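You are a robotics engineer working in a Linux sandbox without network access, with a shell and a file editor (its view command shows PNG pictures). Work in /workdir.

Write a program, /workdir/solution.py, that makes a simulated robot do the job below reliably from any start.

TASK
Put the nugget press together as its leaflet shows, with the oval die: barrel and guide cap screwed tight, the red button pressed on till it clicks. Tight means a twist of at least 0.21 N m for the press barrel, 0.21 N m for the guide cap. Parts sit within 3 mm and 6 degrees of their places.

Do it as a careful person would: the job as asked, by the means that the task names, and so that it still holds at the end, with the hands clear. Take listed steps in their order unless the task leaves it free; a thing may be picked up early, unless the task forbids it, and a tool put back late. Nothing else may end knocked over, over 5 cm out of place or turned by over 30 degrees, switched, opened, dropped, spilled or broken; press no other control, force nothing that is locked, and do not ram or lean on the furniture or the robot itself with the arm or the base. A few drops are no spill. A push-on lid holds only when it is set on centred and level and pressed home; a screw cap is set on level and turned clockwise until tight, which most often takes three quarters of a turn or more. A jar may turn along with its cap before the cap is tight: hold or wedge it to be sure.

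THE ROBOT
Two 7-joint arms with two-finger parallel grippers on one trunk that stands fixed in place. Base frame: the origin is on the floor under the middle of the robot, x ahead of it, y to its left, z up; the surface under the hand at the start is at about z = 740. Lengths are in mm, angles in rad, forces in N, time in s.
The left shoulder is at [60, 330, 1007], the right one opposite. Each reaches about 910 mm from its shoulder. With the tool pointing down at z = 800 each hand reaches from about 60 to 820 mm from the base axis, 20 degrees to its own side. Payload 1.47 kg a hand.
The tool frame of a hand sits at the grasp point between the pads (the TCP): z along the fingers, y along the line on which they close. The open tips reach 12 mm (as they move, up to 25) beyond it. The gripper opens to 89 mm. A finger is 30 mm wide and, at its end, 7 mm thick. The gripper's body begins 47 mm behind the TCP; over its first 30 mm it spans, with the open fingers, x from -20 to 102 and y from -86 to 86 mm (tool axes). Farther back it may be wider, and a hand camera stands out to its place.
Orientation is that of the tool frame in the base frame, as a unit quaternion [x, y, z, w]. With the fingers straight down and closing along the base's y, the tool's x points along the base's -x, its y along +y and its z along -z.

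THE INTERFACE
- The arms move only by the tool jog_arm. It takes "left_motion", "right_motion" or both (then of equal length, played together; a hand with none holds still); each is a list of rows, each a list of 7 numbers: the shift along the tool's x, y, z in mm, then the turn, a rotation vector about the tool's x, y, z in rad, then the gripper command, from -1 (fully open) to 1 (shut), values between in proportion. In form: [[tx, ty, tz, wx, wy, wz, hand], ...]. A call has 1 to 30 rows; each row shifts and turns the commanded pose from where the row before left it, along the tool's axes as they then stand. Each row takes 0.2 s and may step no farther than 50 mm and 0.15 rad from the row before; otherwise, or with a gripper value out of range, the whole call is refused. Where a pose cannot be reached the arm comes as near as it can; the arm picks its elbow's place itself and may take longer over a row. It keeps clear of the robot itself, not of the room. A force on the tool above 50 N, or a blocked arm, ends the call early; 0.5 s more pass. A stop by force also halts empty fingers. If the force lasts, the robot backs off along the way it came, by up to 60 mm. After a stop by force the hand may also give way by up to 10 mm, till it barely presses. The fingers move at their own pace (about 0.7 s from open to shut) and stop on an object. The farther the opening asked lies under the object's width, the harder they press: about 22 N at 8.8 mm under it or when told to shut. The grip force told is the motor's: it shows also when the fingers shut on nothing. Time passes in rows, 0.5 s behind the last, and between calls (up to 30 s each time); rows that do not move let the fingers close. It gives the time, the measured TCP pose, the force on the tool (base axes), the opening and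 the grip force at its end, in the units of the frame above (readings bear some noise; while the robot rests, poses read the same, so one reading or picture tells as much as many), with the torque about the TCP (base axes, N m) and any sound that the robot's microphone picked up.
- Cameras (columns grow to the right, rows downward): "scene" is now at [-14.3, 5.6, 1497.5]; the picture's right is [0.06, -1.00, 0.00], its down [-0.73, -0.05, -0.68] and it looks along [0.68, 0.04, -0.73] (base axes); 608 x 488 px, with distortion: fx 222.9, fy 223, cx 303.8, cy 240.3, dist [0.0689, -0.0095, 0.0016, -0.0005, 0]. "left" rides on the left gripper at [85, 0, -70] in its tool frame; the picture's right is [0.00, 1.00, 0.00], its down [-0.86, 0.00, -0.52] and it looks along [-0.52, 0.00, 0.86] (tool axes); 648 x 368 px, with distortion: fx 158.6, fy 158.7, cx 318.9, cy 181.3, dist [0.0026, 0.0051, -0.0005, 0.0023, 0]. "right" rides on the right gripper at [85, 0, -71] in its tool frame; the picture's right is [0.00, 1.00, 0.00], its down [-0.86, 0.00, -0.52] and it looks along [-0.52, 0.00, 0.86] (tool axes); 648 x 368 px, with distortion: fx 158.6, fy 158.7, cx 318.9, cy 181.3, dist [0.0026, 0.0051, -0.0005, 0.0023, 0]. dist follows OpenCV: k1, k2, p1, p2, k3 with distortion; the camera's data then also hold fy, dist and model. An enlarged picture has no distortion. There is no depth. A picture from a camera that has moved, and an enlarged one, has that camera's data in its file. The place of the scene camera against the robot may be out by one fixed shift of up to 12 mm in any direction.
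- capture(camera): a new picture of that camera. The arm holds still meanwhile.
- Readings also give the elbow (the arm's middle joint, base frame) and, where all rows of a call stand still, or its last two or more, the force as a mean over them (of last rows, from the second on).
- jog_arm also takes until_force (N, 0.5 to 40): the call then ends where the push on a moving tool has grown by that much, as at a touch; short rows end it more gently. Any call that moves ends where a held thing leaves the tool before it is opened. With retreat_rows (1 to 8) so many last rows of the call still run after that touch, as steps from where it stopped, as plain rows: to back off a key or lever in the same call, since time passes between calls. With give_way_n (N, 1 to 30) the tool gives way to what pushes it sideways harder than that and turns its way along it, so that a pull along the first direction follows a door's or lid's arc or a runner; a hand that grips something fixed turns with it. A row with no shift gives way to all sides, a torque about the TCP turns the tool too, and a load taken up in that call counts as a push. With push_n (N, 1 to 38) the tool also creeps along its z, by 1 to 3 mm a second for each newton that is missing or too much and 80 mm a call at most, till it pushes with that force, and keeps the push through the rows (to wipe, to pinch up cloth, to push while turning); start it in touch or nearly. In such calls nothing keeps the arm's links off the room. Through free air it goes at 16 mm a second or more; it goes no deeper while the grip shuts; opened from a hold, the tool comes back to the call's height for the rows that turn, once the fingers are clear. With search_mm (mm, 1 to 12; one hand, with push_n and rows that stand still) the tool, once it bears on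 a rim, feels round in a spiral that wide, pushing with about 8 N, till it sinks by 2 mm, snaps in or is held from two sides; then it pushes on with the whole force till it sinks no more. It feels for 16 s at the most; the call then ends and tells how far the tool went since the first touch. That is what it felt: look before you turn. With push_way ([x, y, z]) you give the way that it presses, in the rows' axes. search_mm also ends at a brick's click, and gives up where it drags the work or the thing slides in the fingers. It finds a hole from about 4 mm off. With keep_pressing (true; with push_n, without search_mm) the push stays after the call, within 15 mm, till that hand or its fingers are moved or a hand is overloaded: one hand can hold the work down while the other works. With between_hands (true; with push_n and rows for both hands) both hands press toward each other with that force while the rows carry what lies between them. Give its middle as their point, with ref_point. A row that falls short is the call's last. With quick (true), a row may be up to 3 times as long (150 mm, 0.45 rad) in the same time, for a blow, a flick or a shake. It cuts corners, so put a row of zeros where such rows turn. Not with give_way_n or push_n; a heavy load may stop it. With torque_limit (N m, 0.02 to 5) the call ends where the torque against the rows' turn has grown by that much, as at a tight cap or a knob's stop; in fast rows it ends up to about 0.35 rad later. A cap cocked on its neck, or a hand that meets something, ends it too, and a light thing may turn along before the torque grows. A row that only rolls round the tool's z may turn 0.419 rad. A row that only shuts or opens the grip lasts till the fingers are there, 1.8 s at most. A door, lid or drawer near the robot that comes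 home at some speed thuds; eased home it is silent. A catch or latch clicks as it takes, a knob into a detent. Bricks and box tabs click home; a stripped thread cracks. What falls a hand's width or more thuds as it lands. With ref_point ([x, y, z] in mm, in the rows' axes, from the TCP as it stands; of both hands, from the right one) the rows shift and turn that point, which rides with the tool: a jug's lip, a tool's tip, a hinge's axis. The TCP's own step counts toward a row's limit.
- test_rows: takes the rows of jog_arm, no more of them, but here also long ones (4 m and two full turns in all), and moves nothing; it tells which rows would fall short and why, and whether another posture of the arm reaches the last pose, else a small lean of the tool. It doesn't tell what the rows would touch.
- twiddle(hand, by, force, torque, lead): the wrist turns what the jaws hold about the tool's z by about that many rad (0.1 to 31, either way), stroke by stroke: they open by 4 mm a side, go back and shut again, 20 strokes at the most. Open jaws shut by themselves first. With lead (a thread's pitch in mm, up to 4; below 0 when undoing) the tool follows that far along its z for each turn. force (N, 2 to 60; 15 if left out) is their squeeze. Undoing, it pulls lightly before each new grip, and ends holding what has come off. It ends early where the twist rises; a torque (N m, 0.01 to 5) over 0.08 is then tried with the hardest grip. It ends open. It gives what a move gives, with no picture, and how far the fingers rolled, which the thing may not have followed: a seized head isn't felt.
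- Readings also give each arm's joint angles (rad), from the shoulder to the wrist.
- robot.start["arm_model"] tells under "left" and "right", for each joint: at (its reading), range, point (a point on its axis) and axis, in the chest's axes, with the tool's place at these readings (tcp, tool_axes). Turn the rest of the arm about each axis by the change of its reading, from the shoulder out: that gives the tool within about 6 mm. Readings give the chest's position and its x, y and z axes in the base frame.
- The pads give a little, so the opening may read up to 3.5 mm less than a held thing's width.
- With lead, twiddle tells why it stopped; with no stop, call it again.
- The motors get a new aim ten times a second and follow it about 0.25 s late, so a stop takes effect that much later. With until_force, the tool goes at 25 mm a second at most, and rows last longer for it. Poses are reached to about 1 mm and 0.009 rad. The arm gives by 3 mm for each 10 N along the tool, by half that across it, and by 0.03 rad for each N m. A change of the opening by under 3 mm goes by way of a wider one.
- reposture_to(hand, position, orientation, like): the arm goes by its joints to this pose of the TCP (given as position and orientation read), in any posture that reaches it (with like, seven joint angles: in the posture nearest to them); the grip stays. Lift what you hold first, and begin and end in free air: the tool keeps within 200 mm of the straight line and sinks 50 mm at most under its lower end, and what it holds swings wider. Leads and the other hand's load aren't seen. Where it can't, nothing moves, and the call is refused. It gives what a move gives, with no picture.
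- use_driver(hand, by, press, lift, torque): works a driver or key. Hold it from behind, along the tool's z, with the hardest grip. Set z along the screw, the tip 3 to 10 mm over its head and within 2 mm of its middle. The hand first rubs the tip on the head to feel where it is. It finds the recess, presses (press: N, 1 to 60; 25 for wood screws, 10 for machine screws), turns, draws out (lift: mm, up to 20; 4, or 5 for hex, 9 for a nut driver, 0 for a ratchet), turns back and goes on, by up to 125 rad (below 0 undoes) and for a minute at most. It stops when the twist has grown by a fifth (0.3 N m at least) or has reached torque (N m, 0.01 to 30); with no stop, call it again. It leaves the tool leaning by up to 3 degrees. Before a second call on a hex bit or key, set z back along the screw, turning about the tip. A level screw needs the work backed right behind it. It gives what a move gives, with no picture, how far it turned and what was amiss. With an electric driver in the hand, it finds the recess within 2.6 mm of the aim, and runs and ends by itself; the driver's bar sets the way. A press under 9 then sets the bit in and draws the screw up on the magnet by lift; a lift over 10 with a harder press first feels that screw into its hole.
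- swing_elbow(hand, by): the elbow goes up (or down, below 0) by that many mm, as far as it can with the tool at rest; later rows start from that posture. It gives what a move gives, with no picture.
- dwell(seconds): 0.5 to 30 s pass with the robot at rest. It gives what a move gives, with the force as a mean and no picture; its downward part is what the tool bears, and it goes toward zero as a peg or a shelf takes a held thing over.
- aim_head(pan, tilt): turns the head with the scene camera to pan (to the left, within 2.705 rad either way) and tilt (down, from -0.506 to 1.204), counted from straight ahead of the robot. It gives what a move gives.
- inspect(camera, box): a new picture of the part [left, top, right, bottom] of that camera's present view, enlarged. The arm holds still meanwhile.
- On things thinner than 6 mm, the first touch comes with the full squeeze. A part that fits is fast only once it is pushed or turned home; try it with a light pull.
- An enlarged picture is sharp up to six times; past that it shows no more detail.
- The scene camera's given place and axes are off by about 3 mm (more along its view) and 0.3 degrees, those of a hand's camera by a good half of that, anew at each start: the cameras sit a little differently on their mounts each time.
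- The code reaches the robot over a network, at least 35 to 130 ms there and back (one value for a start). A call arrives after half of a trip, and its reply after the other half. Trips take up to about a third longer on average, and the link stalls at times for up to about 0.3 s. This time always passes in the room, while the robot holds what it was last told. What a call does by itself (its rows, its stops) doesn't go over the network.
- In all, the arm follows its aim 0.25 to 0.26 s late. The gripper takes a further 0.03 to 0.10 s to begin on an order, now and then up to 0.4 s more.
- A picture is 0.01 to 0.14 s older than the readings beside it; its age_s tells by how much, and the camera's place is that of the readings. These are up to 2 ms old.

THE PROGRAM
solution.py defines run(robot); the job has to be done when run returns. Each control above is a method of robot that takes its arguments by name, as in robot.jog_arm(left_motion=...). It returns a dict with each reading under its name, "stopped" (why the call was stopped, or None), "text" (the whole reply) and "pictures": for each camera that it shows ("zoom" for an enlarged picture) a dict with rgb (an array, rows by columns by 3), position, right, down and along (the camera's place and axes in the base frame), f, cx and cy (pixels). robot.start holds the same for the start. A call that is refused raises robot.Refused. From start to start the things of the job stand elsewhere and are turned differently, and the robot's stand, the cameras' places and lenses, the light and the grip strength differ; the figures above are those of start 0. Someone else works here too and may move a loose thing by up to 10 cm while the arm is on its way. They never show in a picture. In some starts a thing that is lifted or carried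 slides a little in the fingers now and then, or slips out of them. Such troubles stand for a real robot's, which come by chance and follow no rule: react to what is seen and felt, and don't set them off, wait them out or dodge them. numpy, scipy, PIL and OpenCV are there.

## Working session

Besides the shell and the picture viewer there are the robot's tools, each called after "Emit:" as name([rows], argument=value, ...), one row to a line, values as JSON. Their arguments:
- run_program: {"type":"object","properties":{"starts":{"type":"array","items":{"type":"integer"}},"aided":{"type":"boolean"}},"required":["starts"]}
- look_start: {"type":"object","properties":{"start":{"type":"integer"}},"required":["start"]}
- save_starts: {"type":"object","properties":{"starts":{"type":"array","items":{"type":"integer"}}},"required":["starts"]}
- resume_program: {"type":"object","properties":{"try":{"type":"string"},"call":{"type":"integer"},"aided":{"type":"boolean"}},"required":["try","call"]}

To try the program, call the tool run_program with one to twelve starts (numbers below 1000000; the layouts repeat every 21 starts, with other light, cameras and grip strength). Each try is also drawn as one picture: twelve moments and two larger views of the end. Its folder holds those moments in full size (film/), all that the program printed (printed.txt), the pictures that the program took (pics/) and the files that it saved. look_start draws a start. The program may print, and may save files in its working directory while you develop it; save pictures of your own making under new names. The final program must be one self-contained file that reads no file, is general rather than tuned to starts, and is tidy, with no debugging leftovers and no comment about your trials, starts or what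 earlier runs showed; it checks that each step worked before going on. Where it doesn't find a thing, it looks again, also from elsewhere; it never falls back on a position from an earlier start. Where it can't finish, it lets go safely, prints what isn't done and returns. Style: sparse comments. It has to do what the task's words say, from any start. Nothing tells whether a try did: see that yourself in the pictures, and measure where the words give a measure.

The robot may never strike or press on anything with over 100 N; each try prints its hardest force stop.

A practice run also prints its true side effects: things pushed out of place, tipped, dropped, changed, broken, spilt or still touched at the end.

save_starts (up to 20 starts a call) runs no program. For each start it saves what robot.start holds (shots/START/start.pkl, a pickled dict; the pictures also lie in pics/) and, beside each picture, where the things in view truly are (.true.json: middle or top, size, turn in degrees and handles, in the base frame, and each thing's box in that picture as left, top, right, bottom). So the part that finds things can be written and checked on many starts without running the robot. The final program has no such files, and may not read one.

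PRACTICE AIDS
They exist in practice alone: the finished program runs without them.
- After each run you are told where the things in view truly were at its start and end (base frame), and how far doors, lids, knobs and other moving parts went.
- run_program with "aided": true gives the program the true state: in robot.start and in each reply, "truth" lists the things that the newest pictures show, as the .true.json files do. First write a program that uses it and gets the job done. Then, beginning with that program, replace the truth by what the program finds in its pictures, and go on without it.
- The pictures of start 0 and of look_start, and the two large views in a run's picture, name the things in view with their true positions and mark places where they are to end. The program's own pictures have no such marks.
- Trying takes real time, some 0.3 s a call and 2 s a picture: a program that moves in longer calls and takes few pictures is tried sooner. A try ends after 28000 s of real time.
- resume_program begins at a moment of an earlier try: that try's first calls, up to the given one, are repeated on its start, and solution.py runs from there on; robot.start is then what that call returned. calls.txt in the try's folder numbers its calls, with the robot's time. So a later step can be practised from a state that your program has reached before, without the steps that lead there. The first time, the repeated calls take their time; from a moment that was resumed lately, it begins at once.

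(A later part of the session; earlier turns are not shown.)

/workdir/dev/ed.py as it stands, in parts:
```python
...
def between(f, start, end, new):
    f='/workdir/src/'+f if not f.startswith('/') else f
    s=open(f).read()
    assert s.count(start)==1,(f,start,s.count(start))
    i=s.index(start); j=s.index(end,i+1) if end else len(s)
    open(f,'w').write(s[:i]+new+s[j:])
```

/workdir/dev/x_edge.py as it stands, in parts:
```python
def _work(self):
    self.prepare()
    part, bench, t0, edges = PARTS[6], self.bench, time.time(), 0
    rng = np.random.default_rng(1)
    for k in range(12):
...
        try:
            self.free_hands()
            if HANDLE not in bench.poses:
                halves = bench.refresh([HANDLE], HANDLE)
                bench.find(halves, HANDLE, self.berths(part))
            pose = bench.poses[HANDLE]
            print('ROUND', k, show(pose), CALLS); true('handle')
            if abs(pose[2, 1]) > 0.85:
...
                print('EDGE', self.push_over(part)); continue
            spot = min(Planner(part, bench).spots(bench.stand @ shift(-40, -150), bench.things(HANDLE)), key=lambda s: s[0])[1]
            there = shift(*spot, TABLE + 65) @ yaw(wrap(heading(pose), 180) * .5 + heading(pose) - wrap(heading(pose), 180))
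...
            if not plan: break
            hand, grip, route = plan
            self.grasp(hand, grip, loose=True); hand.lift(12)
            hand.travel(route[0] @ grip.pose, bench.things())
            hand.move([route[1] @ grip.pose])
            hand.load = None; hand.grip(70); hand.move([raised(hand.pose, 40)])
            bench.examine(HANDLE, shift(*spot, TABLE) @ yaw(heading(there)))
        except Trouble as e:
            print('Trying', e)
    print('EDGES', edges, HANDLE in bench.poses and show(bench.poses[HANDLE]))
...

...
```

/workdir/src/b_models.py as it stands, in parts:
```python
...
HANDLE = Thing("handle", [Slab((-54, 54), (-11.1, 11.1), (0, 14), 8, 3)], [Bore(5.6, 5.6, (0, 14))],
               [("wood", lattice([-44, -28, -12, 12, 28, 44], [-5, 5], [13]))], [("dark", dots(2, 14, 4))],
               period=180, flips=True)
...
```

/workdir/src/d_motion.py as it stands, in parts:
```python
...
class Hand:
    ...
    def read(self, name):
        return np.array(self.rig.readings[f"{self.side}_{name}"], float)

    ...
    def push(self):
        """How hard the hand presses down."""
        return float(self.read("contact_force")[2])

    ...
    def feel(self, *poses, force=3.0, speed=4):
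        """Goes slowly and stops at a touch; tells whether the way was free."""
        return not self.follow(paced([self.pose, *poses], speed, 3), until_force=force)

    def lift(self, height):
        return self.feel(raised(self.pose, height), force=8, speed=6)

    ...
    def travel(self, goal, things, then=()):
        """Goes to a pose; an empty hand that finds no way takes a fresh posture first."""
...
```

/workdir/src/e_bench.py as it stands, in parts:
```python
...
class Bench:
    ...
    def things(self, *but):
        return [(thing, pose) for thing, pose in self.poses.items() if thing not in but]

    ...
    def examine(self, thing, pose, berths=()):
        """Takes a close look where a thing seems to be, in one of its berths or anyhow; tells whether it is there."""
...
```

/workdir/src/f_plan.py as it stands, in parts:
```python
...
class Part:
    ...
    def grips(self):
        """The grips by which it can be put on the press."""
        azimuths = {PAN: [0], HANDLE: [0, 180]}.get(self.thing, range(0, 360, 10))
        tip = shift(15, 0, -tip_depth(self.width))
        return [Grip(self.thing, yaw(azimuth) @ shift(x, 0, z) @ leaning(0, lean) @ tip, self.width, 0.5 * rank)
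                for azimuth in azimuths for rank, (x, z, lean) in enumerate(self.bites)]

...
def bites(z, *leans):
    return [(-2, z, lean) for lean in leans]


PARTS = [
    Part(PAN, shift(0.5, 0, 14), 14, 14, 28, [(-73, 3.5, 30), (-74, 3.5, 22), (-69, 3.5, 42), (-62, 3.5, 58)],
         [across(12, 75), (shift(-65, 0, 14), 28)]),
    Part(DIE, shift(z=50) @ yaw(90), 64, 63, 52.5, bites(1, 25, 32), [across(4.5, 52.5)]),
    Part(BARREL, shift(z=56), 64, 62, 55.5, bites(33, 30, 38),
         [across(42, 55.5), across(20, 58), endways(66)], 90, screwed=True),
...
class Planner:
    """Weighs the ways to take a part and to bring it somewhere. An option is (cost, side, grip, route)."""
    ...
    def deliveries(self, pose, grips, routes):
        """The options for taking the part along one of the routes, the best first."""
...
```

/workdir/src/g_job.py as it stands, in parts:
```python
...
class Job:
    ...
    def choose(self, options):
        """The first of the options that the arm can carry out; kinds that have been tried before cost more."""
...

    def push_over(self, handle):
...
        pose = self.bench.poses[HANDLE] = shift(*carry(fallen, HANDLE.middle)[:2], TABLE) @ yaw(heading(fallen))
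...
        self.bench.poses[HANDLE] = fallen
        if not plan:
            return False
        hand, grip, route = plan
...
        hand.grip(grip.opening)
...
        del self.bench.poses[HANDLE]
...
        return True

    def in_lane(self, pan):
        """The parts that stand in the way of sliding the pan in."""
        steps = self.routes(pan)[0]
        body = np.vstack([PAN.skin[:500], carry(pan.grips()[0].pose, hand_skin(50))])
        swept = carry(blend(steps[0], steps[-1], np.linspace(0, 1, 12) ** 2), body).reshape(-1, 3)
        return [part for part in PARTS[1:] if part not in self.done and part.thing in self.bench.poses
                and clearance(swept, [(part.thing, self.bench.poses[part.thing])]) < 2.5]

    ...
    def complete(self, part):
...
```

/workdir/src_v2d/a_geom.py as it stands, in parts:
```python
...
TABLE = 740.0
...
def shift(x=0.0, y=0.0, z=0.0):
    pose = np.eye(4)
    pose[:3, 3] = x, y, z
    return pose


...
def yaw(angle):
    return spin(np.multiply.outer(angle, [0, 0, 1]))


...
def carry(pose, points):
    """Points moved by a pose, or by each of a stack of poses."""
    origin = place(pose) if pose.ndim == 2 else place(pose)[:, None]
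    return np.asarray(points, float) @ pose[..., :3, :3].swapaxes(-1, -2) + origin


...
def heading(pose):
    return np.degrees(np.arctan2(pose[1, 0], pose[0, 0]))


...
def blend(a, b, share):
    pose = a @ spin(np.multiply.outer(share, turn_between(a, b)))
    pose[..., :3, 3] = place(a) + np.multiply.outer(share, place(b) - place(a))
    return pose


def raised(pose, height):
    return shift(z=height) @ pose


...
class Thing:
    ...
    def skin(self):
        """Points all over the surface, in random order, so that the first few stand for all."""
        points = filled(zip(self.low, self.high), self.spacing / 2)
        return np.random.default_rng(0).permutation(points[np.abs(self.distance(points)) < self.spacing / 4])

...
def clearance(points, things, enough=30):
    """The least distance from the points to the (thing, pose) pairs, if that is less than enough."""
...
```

```bash
cd /workdir
cat > /tmp/e6.py <<'E'
exec(open('/workdir/dev/ed.py').read())
between('g_job.py','    def push_over(self, handle):','    def in_lane','''    def push_over(self, handle):
        """Tips over a handle that has landed on its edge, with a finger that rises as it pushes."""
        fallen, others = self.bench.poses[HANDLE], self.bench.things(HANDLE)
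        pose = self.bench.poses[HANDLE] = shift(*carry(fallen, HANDLE.middle)[:2], TABLE) @ yaw(heading(fallen))
        tips = replace(handle, width=14, bites=bites(PUSH[0], 30, 42, 18)).grips()
        routes = [[pose @ shift(0, 9 * way, 0), pose @ shift(0, PUSH[1] * way, PUSH[2])] for way in (1, -1)
                  if clearance(carry(pose @ shift(0, 20 * way), HANDLE.skin[:300]), others) > 2]
        plan = self.choose(Planner(handle, self.bench).deliveries(pose, tips, routes))
        self.bench.poses[HANDLE] = fallen
        if not plan:
            return False
        hand, grip, route = plan
        tools = [step @ grip.pose for step in (pose, *route)]
        hand.grip(grip.opening)
        hand.travel(raised(tools[0], 30), self.bench.things(), then=tools)
        del self.bench.poses[HANDLE]
        if hand.feel(tools[0], speed=3):
            hand.feel(*tools[1:], force=8, speed=1.5)
        hand.lift(25)
        self.bench.examine(HANDLE, raised(blend(*route, 0.5), -PUSH[2] / 2))
        return True

''')
E
python /tmp/e6.py
python - <<'E'
s=open('/workdir/dev/x_edge.py').read()
s=s.replace("    self.complete(PARTS[0]); self.done.append(PARTS[0])\n","")
s=s.replace("> 420 or edges >= 2 and","> 270 and abs(bench.poses.get(HANDLE, np.eye(4))[2, 1]) < .85 or edges >= 3 or edges >= 1 and")
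s=s.replace("                edges += 1\n","                PUSH[:] = [(8, 24, 16), (4, 24, 26), (12, 24, 10)][edges]; edges += 1\n")
s=s.replace("s * 42","s * 46")
open('/workdir/dev/x_edge.py','w').write(s+"\nPUSH = [8, 24, 16]\n")
E
python dev/mk.py dev/x_edge.py; sed -n 1,22p dev/x_edge.py
```

```text
1970 solution.py

def _work(self):
    self.prepare()
    part, bench, t0, edges = PARTS[6], self.bench, time.time(), 0
    rng = np.random.default_rng(1)
    for k in range(12):
        if time.time() - t0 > 270 and abs(bench.poses.get(HANDLE, np.eye(4))[2, 1]) < .85 or edges >= 3 or edges >= 1 and abs(bench.poses.get(HANDLE, np.eye(4))[2, 1]) < .85: break
        try:
            self.free_hands()
            if HANDLE not in bench.poses:
                halves = bench.refresh([HANDLE], HANDLE)
                bench.find(halves, HANDLE, self.berths(part))
            pose = bench.poses[HANDLE]
            print('ROUND', k, show(pose), CALLS); true('handle')
            if abs(pose[2, 1]) > 0.85:
                PUSH[:] = [(8, 24, 16), (4, 24, 26), (12, 24, 10)][edges]; edges += 1
                print('EDGE', self.push_over(part)); continue
            spot = min(Planner(part, bench).spots(bench.stand @ shift(-40, -150), bench.things(HANDLE)), key=lambda s: s[0])[1]
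            there = shift(*spot, TABLE + 65) @ yaw(wrap(heading(pose), 180) * .5 + heading(pose) - wrap(heading(pose), 180))
            plan = self.choose(Planner(part, bench).deliveries(pose, part.grips(), [[there, there @ spin([s * 46, 0, 0])] for s in (1, -1)]))
            if not plan: break
            hand, grip, route = plan
```

Emit:
run_program(starts=[17,14,4,7], aided=true)

```text
start 17: the program ran to its end; ended at 155 s after 79 calls; force stops 0; side effects: none; picture: runs/039_start17/film.png
truly, at the start (base frame, mm): catch pan middle [697.0, -133.0, 751.0], turned -91.0 degrees; oval die middle [598.0, 137.0, 758.0], turned -70.0 degrees; press piston middle [719.0, 168.0, 801.0], turned 80.0 degrees; portion sleeve middle [528.0, 134.0, 747.0], turned 57.0 degrees; press handle middle [656.0, -227.0, 747.0], turned 179.0 degrees; press barrel middle [572.0, 18.0, 773.0], turned -156.0 degrees; guide cap middle [551.0, -104.0, 753.0], turned -86.0 degrees; handle button middle [564.0, -208.0, 748.0], turned 133.0 degrees; party box cover middle [628.0, -372.0, 757.0], turned 0.0 degrees; noodle die middle [598.0, 223.0, 758.0], turned -90.0 degrees; die board middle [598.0, 180.0, 747.0], turned -90.0 degrees; gold divider middle [568.0, -507.0, 768.0], turned -90.0 degrees; gold divider middle [568.0, -537.0, 768.0], turned -90.0 degrees; divider holder middle [568.0, -522.0, 749.0], turned -90.0 degrees; nugget press stand middle [713.0, 30.0, 772.0], turned -90.0 degrees; enamel pot cover middle [598.0, 440.0, 761.0], turned -90.0 degrees
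truly, at the end (base frame, mm): catch pan middle [697.0, -133.0, 751.0], turned -91.0 degrees; oval die middle [598.0, 137.0, 758.0], turned -70.0 degrees; press piston middle [719.0, 168.0, 801.0], turned 80.0 degrees; portion sleeve middle [528.0, 134.0, 747.0], turned 57.0 degrees; press handle middle [682.0, -70.0, 747.0], turned 171.0 degrees; press barrel middle [572.0, 18.0, 773.0], turned -156.0 degrees; guide cap middle [551.0, -104.0, 753.0], turned -86.0 degrees; handle button middle [564.0, -208.0, 748.0], turned 133.0 degrees; gold divider middle [568.0, -537.0, 768.0], turned -90.0 degrees; gold divider middle [568.0, -507.0, 768.0], turned -90.0 degrees; charcoal cartridge middle [588.0, 630.0, 761.0], turned -90.0 degrees; divider holder middle [568.0, -522.0, 749.0], turned -90.0 degrees; oil filter pot middle [723.0, 525.0, 790.0], turned -90.0 degrees; enamel pot cover middle [598.0, 440.0, 761.0], turned -90.0 degrees; filter bowl middle [723.0, 697.0, 772.0], turned -90.0 degrees; roll rack middle [730.0, -660.0, 749.0], turned 0.0 degrees
Not in place: catch pan, oval die, barrel, piston, guide cap, sleeve, handle, button.

start 14: the program ran to its end; ended at 291 s after 163 calls; force stops 0; side effects: none; picture: runs/039_start14/film.png
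truly, at the start (base frame, mm): catch pan middle [719.0, -212.0, 751.0], turned -89.0 degrees; oval die middle [629.0, 55.0, 758.0], turned -72.0 degrees; press piston middle [728.0, 87.0, 801.0], turned -55.0 degrees; portion sleeve middle [636.0, -220.0, 747.0], turned -75.0 degrees; press handle middle [722.0, -306.0, 747.0], turned -163.0 degrees; press barrel middle [582.0, -80.0, 773.0], turned -126.0 degrees; guide cap middle [553.0, -181.0, 753.0], turned -135.0 degrees; handle button middle [542.0, -267.0, 748.0], turned -162.0 degrees; noodle die middle [633.0, 141.0, 758.0], turned -92.0 degrees; die board middle [631.0, 98.0, 747.0], turned -92.0 degrees; enamel pot cover middle [598.0, 340.0, 761.0], turned -90.0 degrees; party box cover middle [628.0, -472.0, 757.0], turned 0.0 degrees; gauze strainer middle [726.0, 262.0, 752.0], turned -90.0 degrees; gold divider middle [568.0, -607.0, 768.0], turned -90.0 degrees; nugget press stand middle [713.0, -70.0, 772.0], turned -90.0 degrees; gold divider middle [568.0, -637.0, 768.0], turned -90.0 degrees
truly, at the end (base frame, mm): catch pan middle [719.0, -212.0, 751.0], turned -89.0 degrees; oval die middle [629.0, 55.0, 758.0], turned -72.0 degrees; press piston middle [728.0, 87.0, 801.0], turned -55.0 degrees; portion sleeve middle [643.0, -209.0, 747.0], turned -68.0 degrees; press handle middle [643.0, -246.0, 747.0], turned 144.0 degrees; press barrel middle [582.0, -80.0, 773.0], turned -126.0 degrees; guide cap middle [553.0, -181.0, 753.0], turned -135.0 degrees; handle button middle [542.0, -267.0, 748.0], turned -162.0 degrees; gold divider middle [568.0, -607.0, 768.0], turned -90.0 degrees; gold divider middle [568.0, -637.0, 768.0], turned -90.0 degrees; divider holder middle [568.0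, -622.0, 749.0], turned -90.0 degrees; charcoal cartridge middle [588.0, 530.0, 761.0], turned -90.0 degrees; filter bowl middle [723.0, 597.0, 772.0], turned -90.0 degrees; party box cover middle [628.0, -472.0, 757.0], turned 0.0 degrees; oil filter pot middle [723.0, 425.0, 790.0], turned -90.0 degrees; roll rack middle [730.0, -760.0, 749.0], turned 0.0 degrees
Not in place: catch pan, oval die, barrel, piston, guide cap, sleeve, handle, button.

start 4: the program ran to its end; ended at 308 s after 161 calls; force stops 0; side effects: none; picture: runs/039_start4/film.png
truly, at the start (base frame, mm): catch pan middle [721.0, -213.0, 751.0], turned -92.0 degrees; oval die middle [589.0, 35.0, 758.0], turned -59.0 degrees; press piston middle [696.0, 60.0, 801.0], turned -80.0 degrees; portion sleeve middle [613.0, -323.0, 747.0], turned 81.0 degrees; press handle middle [777.0, -307.0, 747.0], turned 1.0 degrees; press barrel middle [552.0, -83.0, 773.0], turned -96.0 degrees; guide cap middle [597.0, -221.0, 753.0], turned -102.0 degrees; handle button middle [525.0, -265.0, 748.0], turned 50.0 degrees; noodle die middle [573.0, 119.0, 758.0], turned -79.0 degrees; die board middle [581.0, 77.0, 747.0], turned -79.0 degrees; party box cover middle [628.0, -472.0, 757.0], turned 0.0 degrees; gold divider middle [568.0, -607.0, 768.0], turned -90.0 degrees
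truly, at the end (base frame, mm): catch pan middle [721.0, -214.0, 751.0], turned -91.0 degrees; oval die middle [589.0, 35.0, 758.0], turned -59.0 degrees; press piston middle [696.0, 60.0, 801.0], turned -80.0 degrees; portion sleeve middle [613.0, -323.0, 747.0], turned 81.0 degrees; press handle middle [636.0, -150.0, 747.0], turned 3.0 degrees; press barrel middle [552.0, -83.0, 773.0], turned -96.0 degrees; guide cap middle [597.0, -222.0, 753.0], turned -102.0 degrees; handle button middle [525.0, -265.0, 748.0], turned 50.0 degrees; gold divider middle [568.0, -607.0, 768.0], turned -90.0 degrees; gold divider middle [568.0, -637.0, 768.0], turned -90.0 degrees; divider holder middle [568.0, -622.0, 749.0], turned -90.0 degrees; charcoal cartridge middle [588.0, 530.0, 761.0], turned -90.0 degrees; party box cover middle [628.0, -472.0, 757.0], turned 0.0 degrees; filter bowl middle [723.0, 597.0, 772.0], turned -90.0 degrees; oil filter pot middle [723.0, 425.0, 790.0], turned -90.0 degrees; roll rack middle [730.0, -760.0, 749.0], turned 0.0 degrees
Not in place: catch pan, oval die, barrel, piston, guide cap, sleeve, handle, button.

start 7: the program ran to its end; ended at 344 s after 147 calls; force stops 0; side effects: none; picture: runs/039_start7/film.png
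truly, at the start (base frame, mm): catch pan middle [708.0, -64.0, 751.0], turned -93.0 degrees; oval die middle [601.0, 234.0, 758.0], turned -49.0 degrees; press piston middle [706.0, 265.0, 801.0], turned -118.0 degrees; portion sleeve middle [556.0, -107.0, 747.0], turned -110.0 degrees; press handle middle [734.0, -171.0, 747.0], turned -36.0 degrees; press barrel middle [581.0, 75.0, 773.0], turned -81.0 degrees; guide cap middle [554.0, -42.0, 753.0], turned -96.0 degrees; handle button middle [620.0, -91.0, 748.0], turned 77.0 degrees; noodle die middle [570.0, 314.0, 758.0], turned -69.0 degrees; die board middle [585.0, 274.0, 747.0], turned -69.0 degrees; party box cover middle [628.0, -322.0, 757.0], turned 0.0 degrees; nugget press stand middle [713.0, 80.0, 772.0], turned -90.0 degrees; enamel pot cover middle [598.0, 490.0, 761.0], turned -90.0 degrees; gauze strainer middle [726.0, 412.0, 752.0], turned -90.0 degrees; gold divider middle [568.0, -457.0, 768.0], turned -90.0 degrees
truly, at the end (base frame, mm): catch pan middle [708.0, -64.0, 751.0], turned -93.0 degrees; oval die middle [601.0, 234.0, 758.0], turned -49.0 degrees; press piston middle [706.0, 265.0, 801.0], turned -118.0 degrees; portion sleeve middle [556.0, -107.0, 747.0], turned -110.0 degrees; press handle middle [645.0, -149.0, 751.0], turned -6.0 degrees; press barrel middle [581.0, 75.0, 773.0], turned -81.0 degrees; guide cap middle [554.0, -42.0, 753.0], turned -96.0 degrees; handle button middle [617.0, -84.0, 748.0], turned 82.0 degrees; gold divider middle [568.0, -487.0, 768.0], turned -90.0 degrees; charcoal cartridge middle [588.0, 680.0, 761.0], turned -90.0 degrees; gold divider middle [568.0, -457.0, 768.0], turned -90.0 degrees; enamel pot cover middle [598.0,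 490.0, 761.0], turned -90.0 degrees; divider holder middle [568.0, -472.0, 749.0], turned -90.0 degrees; oil filter pot middle [723.0, 575.0, 790.0], turned -90.0 degrees; roll rack middle [730.0, -610.0, 749.0], turned 0.0 degrees; filter bowl middle [723.0, 747.0, 772.0], turned -90.0 degrees
Not in place: catch pan, oval die, barrel, piston, guide cap, sleeve, handle, button.
```

```bash
cd /workdir; for d in runs/039_*; do echo "== $d"; grep -A1 "ROUND\|EDGE\|Trying\|Stopped\|examine handle" $d/log.txt | grep -v "^--\|options" | cut -c1-110 | tail -9; done
```

```text
== runs/039_start14
      true press handle [649.0, -269.0, 747.0] -178.0 180 [740.0, 754.0]
ROUND 2 [ 649.2 -269.   740.  -178.3    0.4] [122]
      true press handle [649.0, -269.0, 747.0] -178.0 180 [740.0, 754.0]
  examine handle 0.62 [ 643.3 -245.8  740.   143.4    1.5] [160] cpu 59 mem 343
      true press handle [643.0, -246.0, 747.0] 144.0 180 [740.0, 754.0]
ROUND 3 [ 643.3 -245.8  740.   143.4    1.5] [160]
      true press handle [643.0, -246.0, 747.0] 144.0 180 [740.0, 754.0]
EDGES 0 [ 643.3 -245.8  740.   143.4    1.5]
Not in place: catch pan, oval die, barrel, piston, guide cap, sleeve, handle, button.
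== runs/039_start17
ROUND 0 [ 653.9 -228.9  740.    -1.2    0. ] [46]
      true press handle [656.0, -227.0, 747.0] 179.0 0 [740.0, 754.0]
  examine handle 0.71 [681.9 -69.7 740.8  -8.8   0.8] [76] cpu 39 mem 345
      true press handle [682.0, -70.0, 747.0] 171.0 0 [740.0, 754.0]
ROUND 1 [681.9 -69.7 740.8  -8.8   0.8] [76]
      true press handle [682.0, -70.0, 747.0] 171.0 0 [740.0, 754.0]
EDGES 0 [681.9 -69.7 740.8  -8.8   0.8]
Not in place: catch pan, oval die, barrel, piston, guide cap, sleeve, handle, button.
== runs/039_start4
      true press handle [647.0, -158.0, 747.0] 7.0 0 [740.0, 754.0]
  examine handle 0.7 [ 640.6 -153.   740.7    7.4    0.5] [119] cpu 75 mem 345
      true press handle [641.0, -153.0, 747.0] 7.0 0 [740.0, 754.0]
ROUND 2 [ 640.6 -153.   740.7    7.4    0.5] [119]
      true press handle [641.0, -153.0, 747.0] 7.0 0 [740.0, 754.0]
  examine handle 0.65 [ 635.7 -150.6  740.7    3.5    0.4] [157] cpu 78 mem 345
      true press handle [636.0, -150.0, 747.0] 3.0 0 [740.0, 754.0]
EDGES 0 [ 635.7 -150.6  740.7    3.5    0.4]
Not in place: catch pan, oval die, barrel, piston, guide cap, sleeve, handle, button.
== runs/039_start7
      true press handle [645.0, -140.0, 751.0] -7.0 90 [740.0, 762.0]
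EDGE True
ROUND 3 [ 643.8 -146.5  751.    -7.1   87.7] [123]
      true press handle [645.0, -140.0, 751.0] -7.0 90 [740.0, 762.0]
  examine handle 0.67 [ 643.4 -155.7  751.1  174.4   88.8] [144] cpu 97 mem 345
      true press handle [645.0, -149.0, 751.0] -6.0 90 [740.0, 762.0]
EDGE True
EDGES 3 [ 643.4 -155.7  751.1  174.4   88.8]
Not in place: catch pan, oval die, barrel, piston, guide cap, sleeve, handle, button.
```

```bash
cd /workdir; cat build.sh; ls src; grep -n "push_over\|PUSH" -r src; wc -l src/*; sed -n 1,400p src/g_job.py
```

```text
#!/bin/bash
# build.sh dev [extra.py] | final
cd /workdir
if [ "$1" = final ]; then cat src/*.py | grep -v '# DBG$' > solution.py
else cat src/*.py dev/hooks.py $2 > solution.py; fi
python -m py_compile solution.py && wc -l solution.py
a_geom.py
b_models.py
c_vision.py
d_motion.py
e_bench.py
f_plan.py
g_job.py
src/g_job.py:298:    def push_over(self, handle):
src/g_job.py:302:        tips = replace(handle, width=14, bites=bites(PUSH[0], 30, 42, 18)).grips()
src/g_job.py:303:        routes = [[pose @ shift(0, 9 * way, 0), pose @ shift(0, PUSH[1] * way, PUSH[2])] for way in (1, -1)
src/g_job.py:317:        self.bench.examine(HANDLE, raised(blend(*route, 0.5), -PUSH[2] / 2))
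src/g_job.py:352:        if thing is HANDLE and abs(bench.poses[thing][2, 1]) > 0.85 and self.push_over(part):
  277 src/a_geom.py
   75 src/b_models.py
  419 src/c_vision.py
  296 src/d_motion.py
  217 src/e_bench.py
  201 src/f_plan.py
  407 src/g_job.py
 1892 total


# ---------------------------------------------------------------- the job

class Job:
    def __init__(self, robot):
        self.rig = Rig(robot)
        self.bench = Bench(self.rig)
        self.done, self.fast, self.attempts = [], set(), Counter()

    def berths(self, part):
        """The poses in which a part may be on the press, its seat first."""
        seat = self.bench.stand @ part.seat
        if part.thing is PAN:
            return [seat @ shift(-back) @ yaw(turn) for back in range(0, 90, 6) for turn in (0, -5, 5)]
        return [raised(seat, height) @ yaw(turn) for height in np.arange(0, part.mouth + 2 - part.seat[2, 3], 3)
                for turn in np.arange(0, part.thing.period or 1, 10 if part.thing is DIE else 6)]

    def entered(self, part, pose):
        return tilt(pose) < 12 and any(norm(place(pose) - place(berth)) < 8 for berth in self.berths(part))

    def placed(self, part, share):
        """Whether a part is in its place, within a share of 3 mm and 6 degrees, and fast if it has to be."""
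        if part.thing not in self.bench.poses or (part.screwed or part.thing is BUTTON) and part not in self.fast:
            return False
        off = inv(self.bench.stand @ part.seat) @ self.bench.poses[part.thing]
        turn = abs(wrap(heading(off), part.thing.period)) if part.thing.period else 0
        return norm(place(off) * [1, 1, 0.7]) < 3 * share and max(tilt(off), 1.35 * turn) < 6 * share

    def routes(self, part):
        """The ways onto the press: the part's poses, from the first in free air on."""
        seat, pose = self.bench.stand @ part.seat, self.bench.poses[part.thing]
        if part.thing is PAN:
            return [[seat @ shift(x, 0, z) for x, z in ((-100, 6), (-35, 6), (-25, 2), (0, 0))]]
        turns = range(0, 360, part.thing.period or 10)
        if self.entered(part, pose):
            turns = [heading(inv(seat) @ pose)]
            turns = np.round(np.divide(turns, 180)) * 180 if part.thing.period else turns
        if part.thing is DIE:
            turns = np.add(turns, 2)  # it turns back a little as it drops into the ring
        ends = [raised(seat @ yaw(turn), part.stop - part.seat[2, 3]) for turn in turns]
        height = part.mouth + headroom(part.thing) + 1 - part.stop
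        return [[raised(end, height), end] + [end @ yaw(-STROKE)] * part.screwed for end in ends]

    def choose(self, options):
        """The first of the options that the arm can carry out; kinds that have been tried before cost more."""
        def kind(_, side, grip, route):
            return side, grip.thing, round(grip.cost, 1), round(azimuth_of(route[0] @ grip.pose) / 30)

        self.bench.park()
        options = sorted(options, key=lambda option: option[0] + self.attempts[kind(*option)] ** 2)
        for option in options[:8] + options[8:120:4]:
            _, side, grip, route = option
            hand, pose, others = self.rig.hands[side], self.bench.poses[grip.thing], self.bench.things(grip.thing)
            start, tools = pose @ grip.pose, [step @ grip.pose for step in route]
            above = raised(start, hover(pose, grip))
            approach = next(courses(side, hand.pose, above, self.bench.things(), round(grip.opening)))
            approach = [*thinned(approach[1:], 7), start]
            ways = itertools.islice(courses(side, start, tools[0], others, round(grip.width), grip), 5)
            if hand.reaches(approach) and any(hand.reaches([*approach, *thinned(way[1:], 15), *tools]) for way in ways):
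                print("  plan", grip.thing.name, side, grip.width, "az/lean", [(round(azimuth_of(t)), round(lean_of(t))) for t in (start, tools[0])], show(route[-1]), cpu())  # DBG
                self.attempts[kind(*option)] += 1
                return hand, grip, route
            print("  no reach", side, [(round(azimuth_of(t)), round(lean_of(t))) for t in (start, tools[0])], LAST[0]["text"][:160])  # DBG
        return None

    def grasp(self, hand, grip, loose):
        """Takes hold of a thing; one that lies loose is looked at twice on the way down."""
        thing, bench = grip.thing, self.bench
        height = hover(bench.poses[thing], grip)
        hand.grip(grip.opening)
        tool = bench.poses[thing] @ grip.pose
        hand.travel(raised(tool, height), bench.things(), then=[tool])
        for level, span, next_level in ((height, 10, 5), (5, 4, 0)):
            if loose:
                bench.track(hand.view(carry(bench.poses[thing], thing.middle), thing.radius + 3 * span), thing, span)
            tool = bench.poses[thing] @ grip.pose
            hand.settle(raised(tool, level))
            if not hand.feel(raised(tool, next_level), speed=5 if next_level else 2):
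                hand.lift(1)
                if hand.pose[2, 3] > tool[2, 3] + 5:
                    del bench.poses[thing]
                    raise Trouble(f"the fingers met something on their way to the {thing.name}")
            elif not next_level:
                hand.settle(tool)
        print("  at grip", place(hand.pose) - place(tool), hand.read("contact_force"))  # DBG
        hand.grip(0)
        print("  width", hand.width, hand.read("grip_force"), hand.read("contact_force"))  # DBG
        held = inv(hand.pose) @ bench.poses.pop(thing)
        if abs(hand.width - grip.width) > 4:
            raise Trouble(f"the fingers missed the {thing.name}")
        held[1, 3] = inv(grip.pose)[1, 3]
        hand.load = replace(grip, pose=inv(held))

    def weigh_up(self, hand):
        """Looks how the part lies in the fingers, in which it may have slid and turned."""
        thing, others = hand.load.thing, self.bench.things()
        view = hand.view(carry(hand.held, thing.middle), thing.radius + 15)
        axes, slack = yaw(azimuth_of(hand.pose)), [1.5, 0.4, 1.0, 0.3, 1.5, 2]
        match, pose = best_of([view], thing, [hand.held], slack, others, axes)
        print("  held", round(match, 2), show(pose), "was", show(hand.held)); true(thing.name)  # DBG
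        if match < 0.9 * clarity(thing):
            pad, offsets = carry(hand.pose, [0, 0, 15]), carry(axes, spread(14, 0, 10, 1) - [0, 0, 4])
            slid = ranked(result for angle in range(-21, 22, 3) for result in peaks(
                [view], thing, about(pad, spin(axes[:3, 1] * angle)) @ hand.held, offsets, 1, others, 2))
            match, pose = best([(match + 0.1, pose), best_of([view], thing, slid[:6], slack, others, axes)])
            print("  slid?", round(match, 2), show(pose))  # DBG
        if match < 0.37:
            raise Trouble(f"the {thing.name} has shifted in the fingers")
        hand.load.pose = inv(pose) @ hand.pose

    def release(self, hand, opening=None):
        grip, pose = hand.load, hand.held
        self.bench.poses[grip.thing], hand.load = pose, None
        hand.grip(opening or grip.opening)
        hand.lift(hover(pose, grip))

    def set_down(self, hand, route):
        thing = hand.load.thing
        hand.travel(route[0] @ hand.load.pose, self.bench.things(), then=[route[1] @ hand.load.pose])
        self.lower(hand, route[1])
        print("  set down", show(hand.held), hand.read("contact_force"))  # DBG
        self.release(hand)
        pose = self.bench.poses[thing]
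        self.bench.examine(thing, raised(pose, TABLE - carry(pose, thing.skin)[:, 2].min()))

    def move_aside(self, part):
        """Moves a part to a free place, standing it up as far as it can; tells whether there was a way."""
        poses, lanes = self.bench.poses, []
        if not self.done and part.thing is not PAN:
            lanes = [(LANE, self.bench.stand), (LANE, poses[PAN] @ shift(30))]
        planner, pose = Planner(part, self.bench), poses[part.thing]
        plan = self.choose(planner.removals(pose, lanes, False)) or self.choose(planner.removals(pose, lanes, True))
        if plan:
            hand, grip, route = plan
            self.grasp(hand, grip, loose=True)
            hand.lift(12)
            self.set_down(hand, route)
        return bool(plan)

    def free_hands(self):
        """Puts down whatever a hand still holds after a mishap."""
        for hand in self.rig.hands.values():
            if hand.load and hand.width > 3:
                hand.load = replace(hand.load, width=round(hand.width))
                part = next(part for part in PARTS if part.thing is hand.load.thing)
                if not self.entered(part, hand.held):
                    planner, others = Planner(part, self.bench), self.bench.things()
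                    options = cheapest(planner.landings(hand.side, hand.load, planner.spots(hand.held, others), others))
                    for *_, route in options[:10]:
                        if hand.reaches([step @ hand.load.pose for step in route]):
                            self.set_down(hand, route)
                            break
                    else:
                        hand.feel(raised(hand.pose, TABLE - hand.pose[2, 3]))
            if hand.load or hand.opening == 0:
                hand.load = None
                hand.grip(min(hand.width + 22, 89))
                hand.lift(30)

    def lower(self, hand, pose, slack=7):
        """Lowers the part until it bears; tells whether it got to within the slack of the pose."""
        goal = pose @ hand.load.pose
        if hand.pose[2, 3] > goal[2, 3] + 8:
            hand.feel(raised(goal, 5), speed=3)
        for _ in range(3):
            if hand.push < 4:
                hand.feel(raised(goal, -4), speed=1.5)
            print("  lowered", show(hand.held), hand.read("contact_force"))  # DBG
            if hand.pose[2, 3] < goal[2, 3] + 3.5:
                break
        return hand.pose[2, 3] < goal[2, 3] + slack

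    def slide_in(self, hand, route):
        tools = [step @ hand.load.pose for step in route]
        hand.feel(*tools[1:3], speed=4)
        hand.feel(raised(tools[3], 2), speed=2)
        print("  slid", show(hand.held), hand.read("contact_force"))  # DBG
        if norm(place(hand.pose)[:2] - place(tools[3])[:2]) > 6:
            return False
        return self.lower(hand, route[3])

    def stroke(self, hand, begin, angle, pace, limit):
        """One clockwise stroke along the thread; gives the angle turned and whether the torque stopped it."""
        before, axis = azimuth_of(hand.pose), place(self.bench.stand)
        arc = [raised(turned(begin, axis, -a), -PITCH * a / 360) for a in np.linspace(0, angle, 8)[1:]]
        why = hand.follow(paced([hand.pose, *arc], 3, pace), torque_limit=limit)
        print("  twist", round(before - azimuth_of(hand.pose)), why and why[:16], hand.read("contact_force"), hand.read("wrist_torque") * 100, hand.width)  # DBG
        return before - azimuth_of(hand.pose), "torque" in (why or "") or abs(hand.read("wrist_torque")[2]) > 0.3

    def regrip(self, hand, begin):
        load, hand.load = hand.load, None
        hand.grip(load.opening)
        hand.move([begin])
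        hand.settle(begin)
        hand.grip(0)
        hand.load = load

    def screw(self, hand, part, start):
        """Turns the part stroke by stroke until it is tight."""
        top, travel = start @ hand.load.pose, start[2, 3] - TABLE - part.seat[2, 3]
        begin, total = raised(top, -0.7), 0.0
        for _ in range(18):
            angle, tight = self.stroke(hand, begin, STROKE, 5 if PITCH * total / 360 < travel - 1 else 2.8, 0.3)
            total += angle
            begin = raised(top, -min(PITCH * total / 360, travel))
            self.regrip(hand, begin)
            if tight:
                angle, tight = self.stroke(hand, begin, 22, 0.85, 0.45)
                total += angle
                if tight:
                    print("  tight after", round(total))  # DBG
                    self.fast.add(part)
                    return
                self.regrip(hand, begin)

    def unscrew(self, hand, part):
        """Undoes a part that has got tight before it was home."""
        begin = turned(hand.pose, place(self.bench.stand), -STROKE)
        for _ in range(11):
            self.regrip(hand, begin)
            self.stroke(hand, begin, -STROKE, 5, 1.0)
            begin = raised(begin, PITCH * STROKE / 360)
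        self.fast.discard(part)

    def press_home(self, hand, part):
        """Presses the part on, harder each time, until its click has been heard."""
        for _ in range(3):
            hand.feel(raised(hand.pose, -10), force=6, speed=1)
            if self.rig.clicked:
                self.fast.add(part)
                return

    def install(self, part):
        """Puts a part on the press, or puts it right there; tells whether there was a way."""
        thing, pose = part.thing, self.bench.poses[part.thing]
        plan = self.choose(Planner(part, self.bench).deliveries(pose, part.grips(), self.routes(part)))
        if not plan:
            return False
        hand, grip, route = plan
        entered = self.entered(part, pose)
        self.grasp(hand, grip, loose=not entered)
        if entered and part.screwed and part in self.fast:
            self.unscrew(hand, part)
            entered = False
        elif entered and thing is not PAN:
            route[1] = raised(route[1], min(0, pose[2, 3] - route[1][2, 3]))
        elif not entered:
            hand.lift(12)
        slack = 7 if part.screwed else max(7, (part.mouth - part.stop) / 2)
        for miss in ((0, 0), (0, 0), (1.5, 0), (-1.5, 0), (0, 1.5), (0, -1.5)):
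            steps = [shift(*miss) @ step for step in route]
            if entered and thing is PAN:
                hand.feel(raised(hand.pose, 2), steps[0] @ hand.load.pose, force=8)
            if not entered or thing is PAN:
                hand.travel(steps[0] @ hand.load.pose, self.bench.things(), [step @ hand.load.pose for step in steps])
                self.weigh_up(hand)
                hand.settle(steps[0] @ hand.load.pose)
            if self.slide_in(hand, steps) if thing is PAN else self.lower(hand, steps[1], slack):
                break
            entered = thing is PAN
            if not entered:
                hand.feel(steps[0] @ hand.load.pose, force=8)
        else:
            raise Trouble(f"the {thing.name} does not go on")
        if part.screwed:
            self.screw(hand, part, route[1])
        if thing is BUTTON:
            self.press_home(hand, part)
        self.release(hand, part.width + 10 if thing is DIE else None)
        return True

    def true_up(self, die):
        """Spreads the fingertips in the die's hole, and so centres it in the ring and turns it into line."""
        pose, seat = self.bench.poses[DIE], self.bench.stand @ die.seat
        pose = shift(*place(pose)) @ yaw(heading(pose))
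        turn = np.clip(wrap(heading(seat) - heading(pose), 180), -40, 40)
        goal = shift(*place(seat)[:2], pose[2, 3]) @ yaw(heading(pose) + turn)
        tips = [grip for grip in replace(die, width=6, bites=[(-3.8, 8, 25), (-3, 8, 30)]).grips()
                if abs(wrap(azimuth_of(grip.pose), 180)) > 85]
        plan = self.choose(Planner(die, self.bench).deliveries(pose, tips, [[goal]]))
        if not plan:
            return False
        hand, grip, _ = plan
        hand.grip(4)
        hand.travel(raised(pose @ grip.pose, 20), self.bench.things())
        hand.settle(raised(pose @ grip.pose, 20))
        hand.feel(raised(pose @ grip.pose, -6.5), speed=2)
        print("  in hole", place(hand.pose) - place(pose @ grip.pose), hand.read("contact_force"))  # DBG
        hand.grip(36)
        print("  spread", hand.width, hand.read("grip_force"), hand.read("contact_force"))  # DBG
        hand.feel(*(blend(pose, goal, np.linspace(0.2, 1, 5)) @ inv(pose) @ hand.pose), force=10, speed=1)
        print("  turned", show(hand.pose), hand.width, hand.read("contact_force"), hand.read("wrist_torque") * 100)  # DBG
        hand.grip(4)
        hand.lift(30)
        return True

    def push_over(self, handle):
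        """Tips over a handle that has landed on its edge, with a finger that rises as it pushes."""
        fallen, others = self.bench.poses[HANDLE], self.bench.things(HANDLE)
        pose = self.bench.poses[HANDLE] = shift(*carry(fallen, HANDLE.middle)[:2], TABLE) @ yaw(heading(fallen))
        tips = replace(handle, width=14, bites=bites(PUSH[0], 30, 42, 18)).grips()
        routes = [[pose @ shift(0, 9 * way, 0), pose @ shift(0, PUSH[1] * way, PUSH[2])] for way in (1, -1)
                  if clearance(carry(pose @ shift(0, 20 * way), HANDLE.skin[:300]), others) > 2]
        plan = self.choose(Planner(handle, self.bench).deliveries(pose, tips, routes))
        self.bench.poses[HANDLE] = fallen
        if not plan:
            return False
        hand, grip, route = plan
        tools = [step @ grip.pose for step in (pose, *route)]
        hand.grip(grip.opening)
        hand.travel(raised(tools[0], 30), self.bench.things(), then=tools)
        del self.bench.poses[HANDLE]
        if hand.feel(tools[0], speed=3):
            hand.feel(*tools[1:], force=8, speed=1.5)
        hand.lift(25)
        self.bench.examine(HANDLE, raised(blend(*route, 0.5), -PUSH[2] / 2))
        return True

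    def in_lane(self, pan):
        """The parts that stand in the way of sliding the pan in."""
        steps = self.routes(pan)[0]
        body = np.vstack([PAN.skin[:500], carry(pan.grips()[0].pose, hand_skin(50))])
        swept = carry(blend(steps[0], steps[-1], np.linspace(0, 1, 12) ** 2), body).reshape(-1, 3)
        return [part for part in PARTS[1:] if part not in self.done and part.thing in self.bench.poses
                and clearance(swept, [(part.thing, self.bench.poses[part.thing])]) < 2.5]

    def beside(self, part):
        """The loose parts close to a part, the closest first."""
        points = carry(self.bench.poses[part.thing], part.thing.skin[:300])
        gaps = {other: clearance(points, [(other.thing, self.bench.poses[other.thing])], 70) for other in PARTS
                if other is not part and other not in self.done and other.thing in self.bench.poses}
        return [other for other in sorted(gaps, key=gaps.get) if gaps[other] < 70]

    def check(self, part):
        berths = self.berths(part)
        self.bench.examine(part.thing, berths[0], berths)

    def advance(self, part):
        """Does the next thing that brings a part nearer to its seat."""
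        thing, bench = part.thing, self.bench
        self.free_hands()
        if not (thing in bench.poses and self.entered(part, bench.poses[thing])):
            halves = bench.refresh([NOODLE_DIE, *(other.thing for other in PARTS if other not in self.done)], thing)
            if thing not in bench.poses:
                bench.find(halves, thing, self.berths(part))
                if self.placed(part, 0.7):
                    return
        for other in self.in_lane(part)[:1] if thing is PAN else ():
            if self.move_aside(other) or any(self.move_aside(next_to) for next_to in self.beside(other)):
                return
        if thing is HANDLE and abs(bench.poses[thing][2, 1]) > 0.85 and self.push_over(part):
            return
        if thing is DIE and self.entered(part, bench.poses[thing]) and self.true_up(part) or self.install(part):
            self.check(part)
        elif not any(self.move_aside(other) for other in [part, *self.beside(part)]):
            del bench.poses[thing]
            raise Lost(f"no hand can take the {thing.name}")

    def complete(self, part):
        tries = 0
        while not self.placed(part, 0.72 if tries < 6 else 1):
            if tries >= 16:
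                raise Trouble(f"the {part.thing.name} could not be put in its place")
            tries += 1
            print(part.thing.name, CALLS, cpu(), self.rig.readings["clock"])  # DBG
            try:
                self.advance(part)
            except Trouble as trouble:
                print("TROUBLE", CALLS, [(h.side, show(h.pose), h.width) for h in self.rig.hands.values() if not h.parked])  # DBG
                print(f"Trying again: {trouble}.")
                tries += 7 * isinstance(trouble, Lost)

    def prepare(self):
        for hand in self.rig.hands.values():
            hand.take_posture()
        self.bench.park()
        self.bench.find_stand()
        halves = self.bench.overview()
        self.bench.find_leaflet(halves)
        for thing in (DIE, NOODLE_DIE, BOARD, BARREL, PISTON, CAP, PAN, SLEEVE, HANDLE, BUTTON):
            self.bench.survey(halves, thing, 0.4)
        self.bench.calibrate()

    def work(self):
        self.prepare()
        for part in PARTS:
            self.rig.clicked = False
            self.complete(part)
            self.done.append(part)
        for part in PARTS:
            if part.thing in (PAN, HANDLE):
                with suppress(Trouble):
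                    self.check(part)
                self.complete(part)


def run(robot):
    job = Job(robot)
    for step in (job.work, job.free_hands, job.bench.park):
```

```bash
cd /workdir; cp -r src src_v2e; python - <<'E'
s=open('src/g_job.py').read()
a=s.index("    def push_over(self, handle):"); b=s.index("    def in_lane(self, pan):")
s=s[:a]+s[b:]
t="""        if thing is HANDLE and abs(bench.poses[thing][2, 1]) > 0.85 and self.push_over(part):
            return
"""
assert t in s
s=s.replace(t,"")
open('src/g_job.py','w').write(s)
E
./build.sh final && python dev/lint.py; tail -15 solution.py; grep -n "print(\|open(\|DBG\|truth" solution.py; head -40 solution.py; cp solution.py final_v3.py
```

```text
1838 solution.py
undefined set()
            if part.thing in (PAN, HANDLE):
                with suppress(Trouble):
                    self.check(part)
                self.complete(part)


def run(robot):
    job = Job(robot)
    for step in (job.work, job.free_hands, job.bench.park):
        try:
            step()
        except Exception as trouble:
            print(f"Stopped: {trouble}.")
    missing = [part.thing.name for part in PARTS if not job.placed(part, 1)]
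    print(f"Not in place: {', '.join(missing)}." if missing else "The press is put together.")
1803:                print(f"Trying again: {trouble}.")
1836:            print(f"Stopped: {trouble}.")
1838:    print(f"Not in place: {', '.join(missing)}." if missing else "The press is put together.")
"""Assembles the nugget press: pan, oval die, barrel, piston, cap, sleeve, handle, button.

Things are found by fitting edge models to enlarged pictures. The press stands too far away for an
upright hand, so the hands work leaning forward, with their cameras looking down on what they hold.
Lengths are in mm and angles in degrees.
"""
import itertools
from collections import Counter
from contextlib import suppress
from dataclasses import dataclass, replace
from functools import cache, cached_property

import cv2
import numpy as np
from scipy.spatial.transform import Rotation

TABLE = 740.0
SIDE = {"left": 1, "right": -1}


# ---------------------------------------------------------------- poses

def shift(x=0.0, y=0.0, z=0.0):
    pose = np.eye(4)
    pose[:3, 3] = x, y, z
    return pose


def spin(rotvec):
    pose = np.tile(np.eye(4), (*np.shape(rotvec)[:-1], 1, 1))
    pose[..., :3, :3] = Rotation.from_rotvec(rotvec, degrees=True).as_matrix()
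    return pose


def yaw(angle):
    return spin(np.multiply.outer(angle, [0, 0, 1]))


def pitch(angle):
    return spin(np.multiply.outer(angle, [0, 1, 0]))
```

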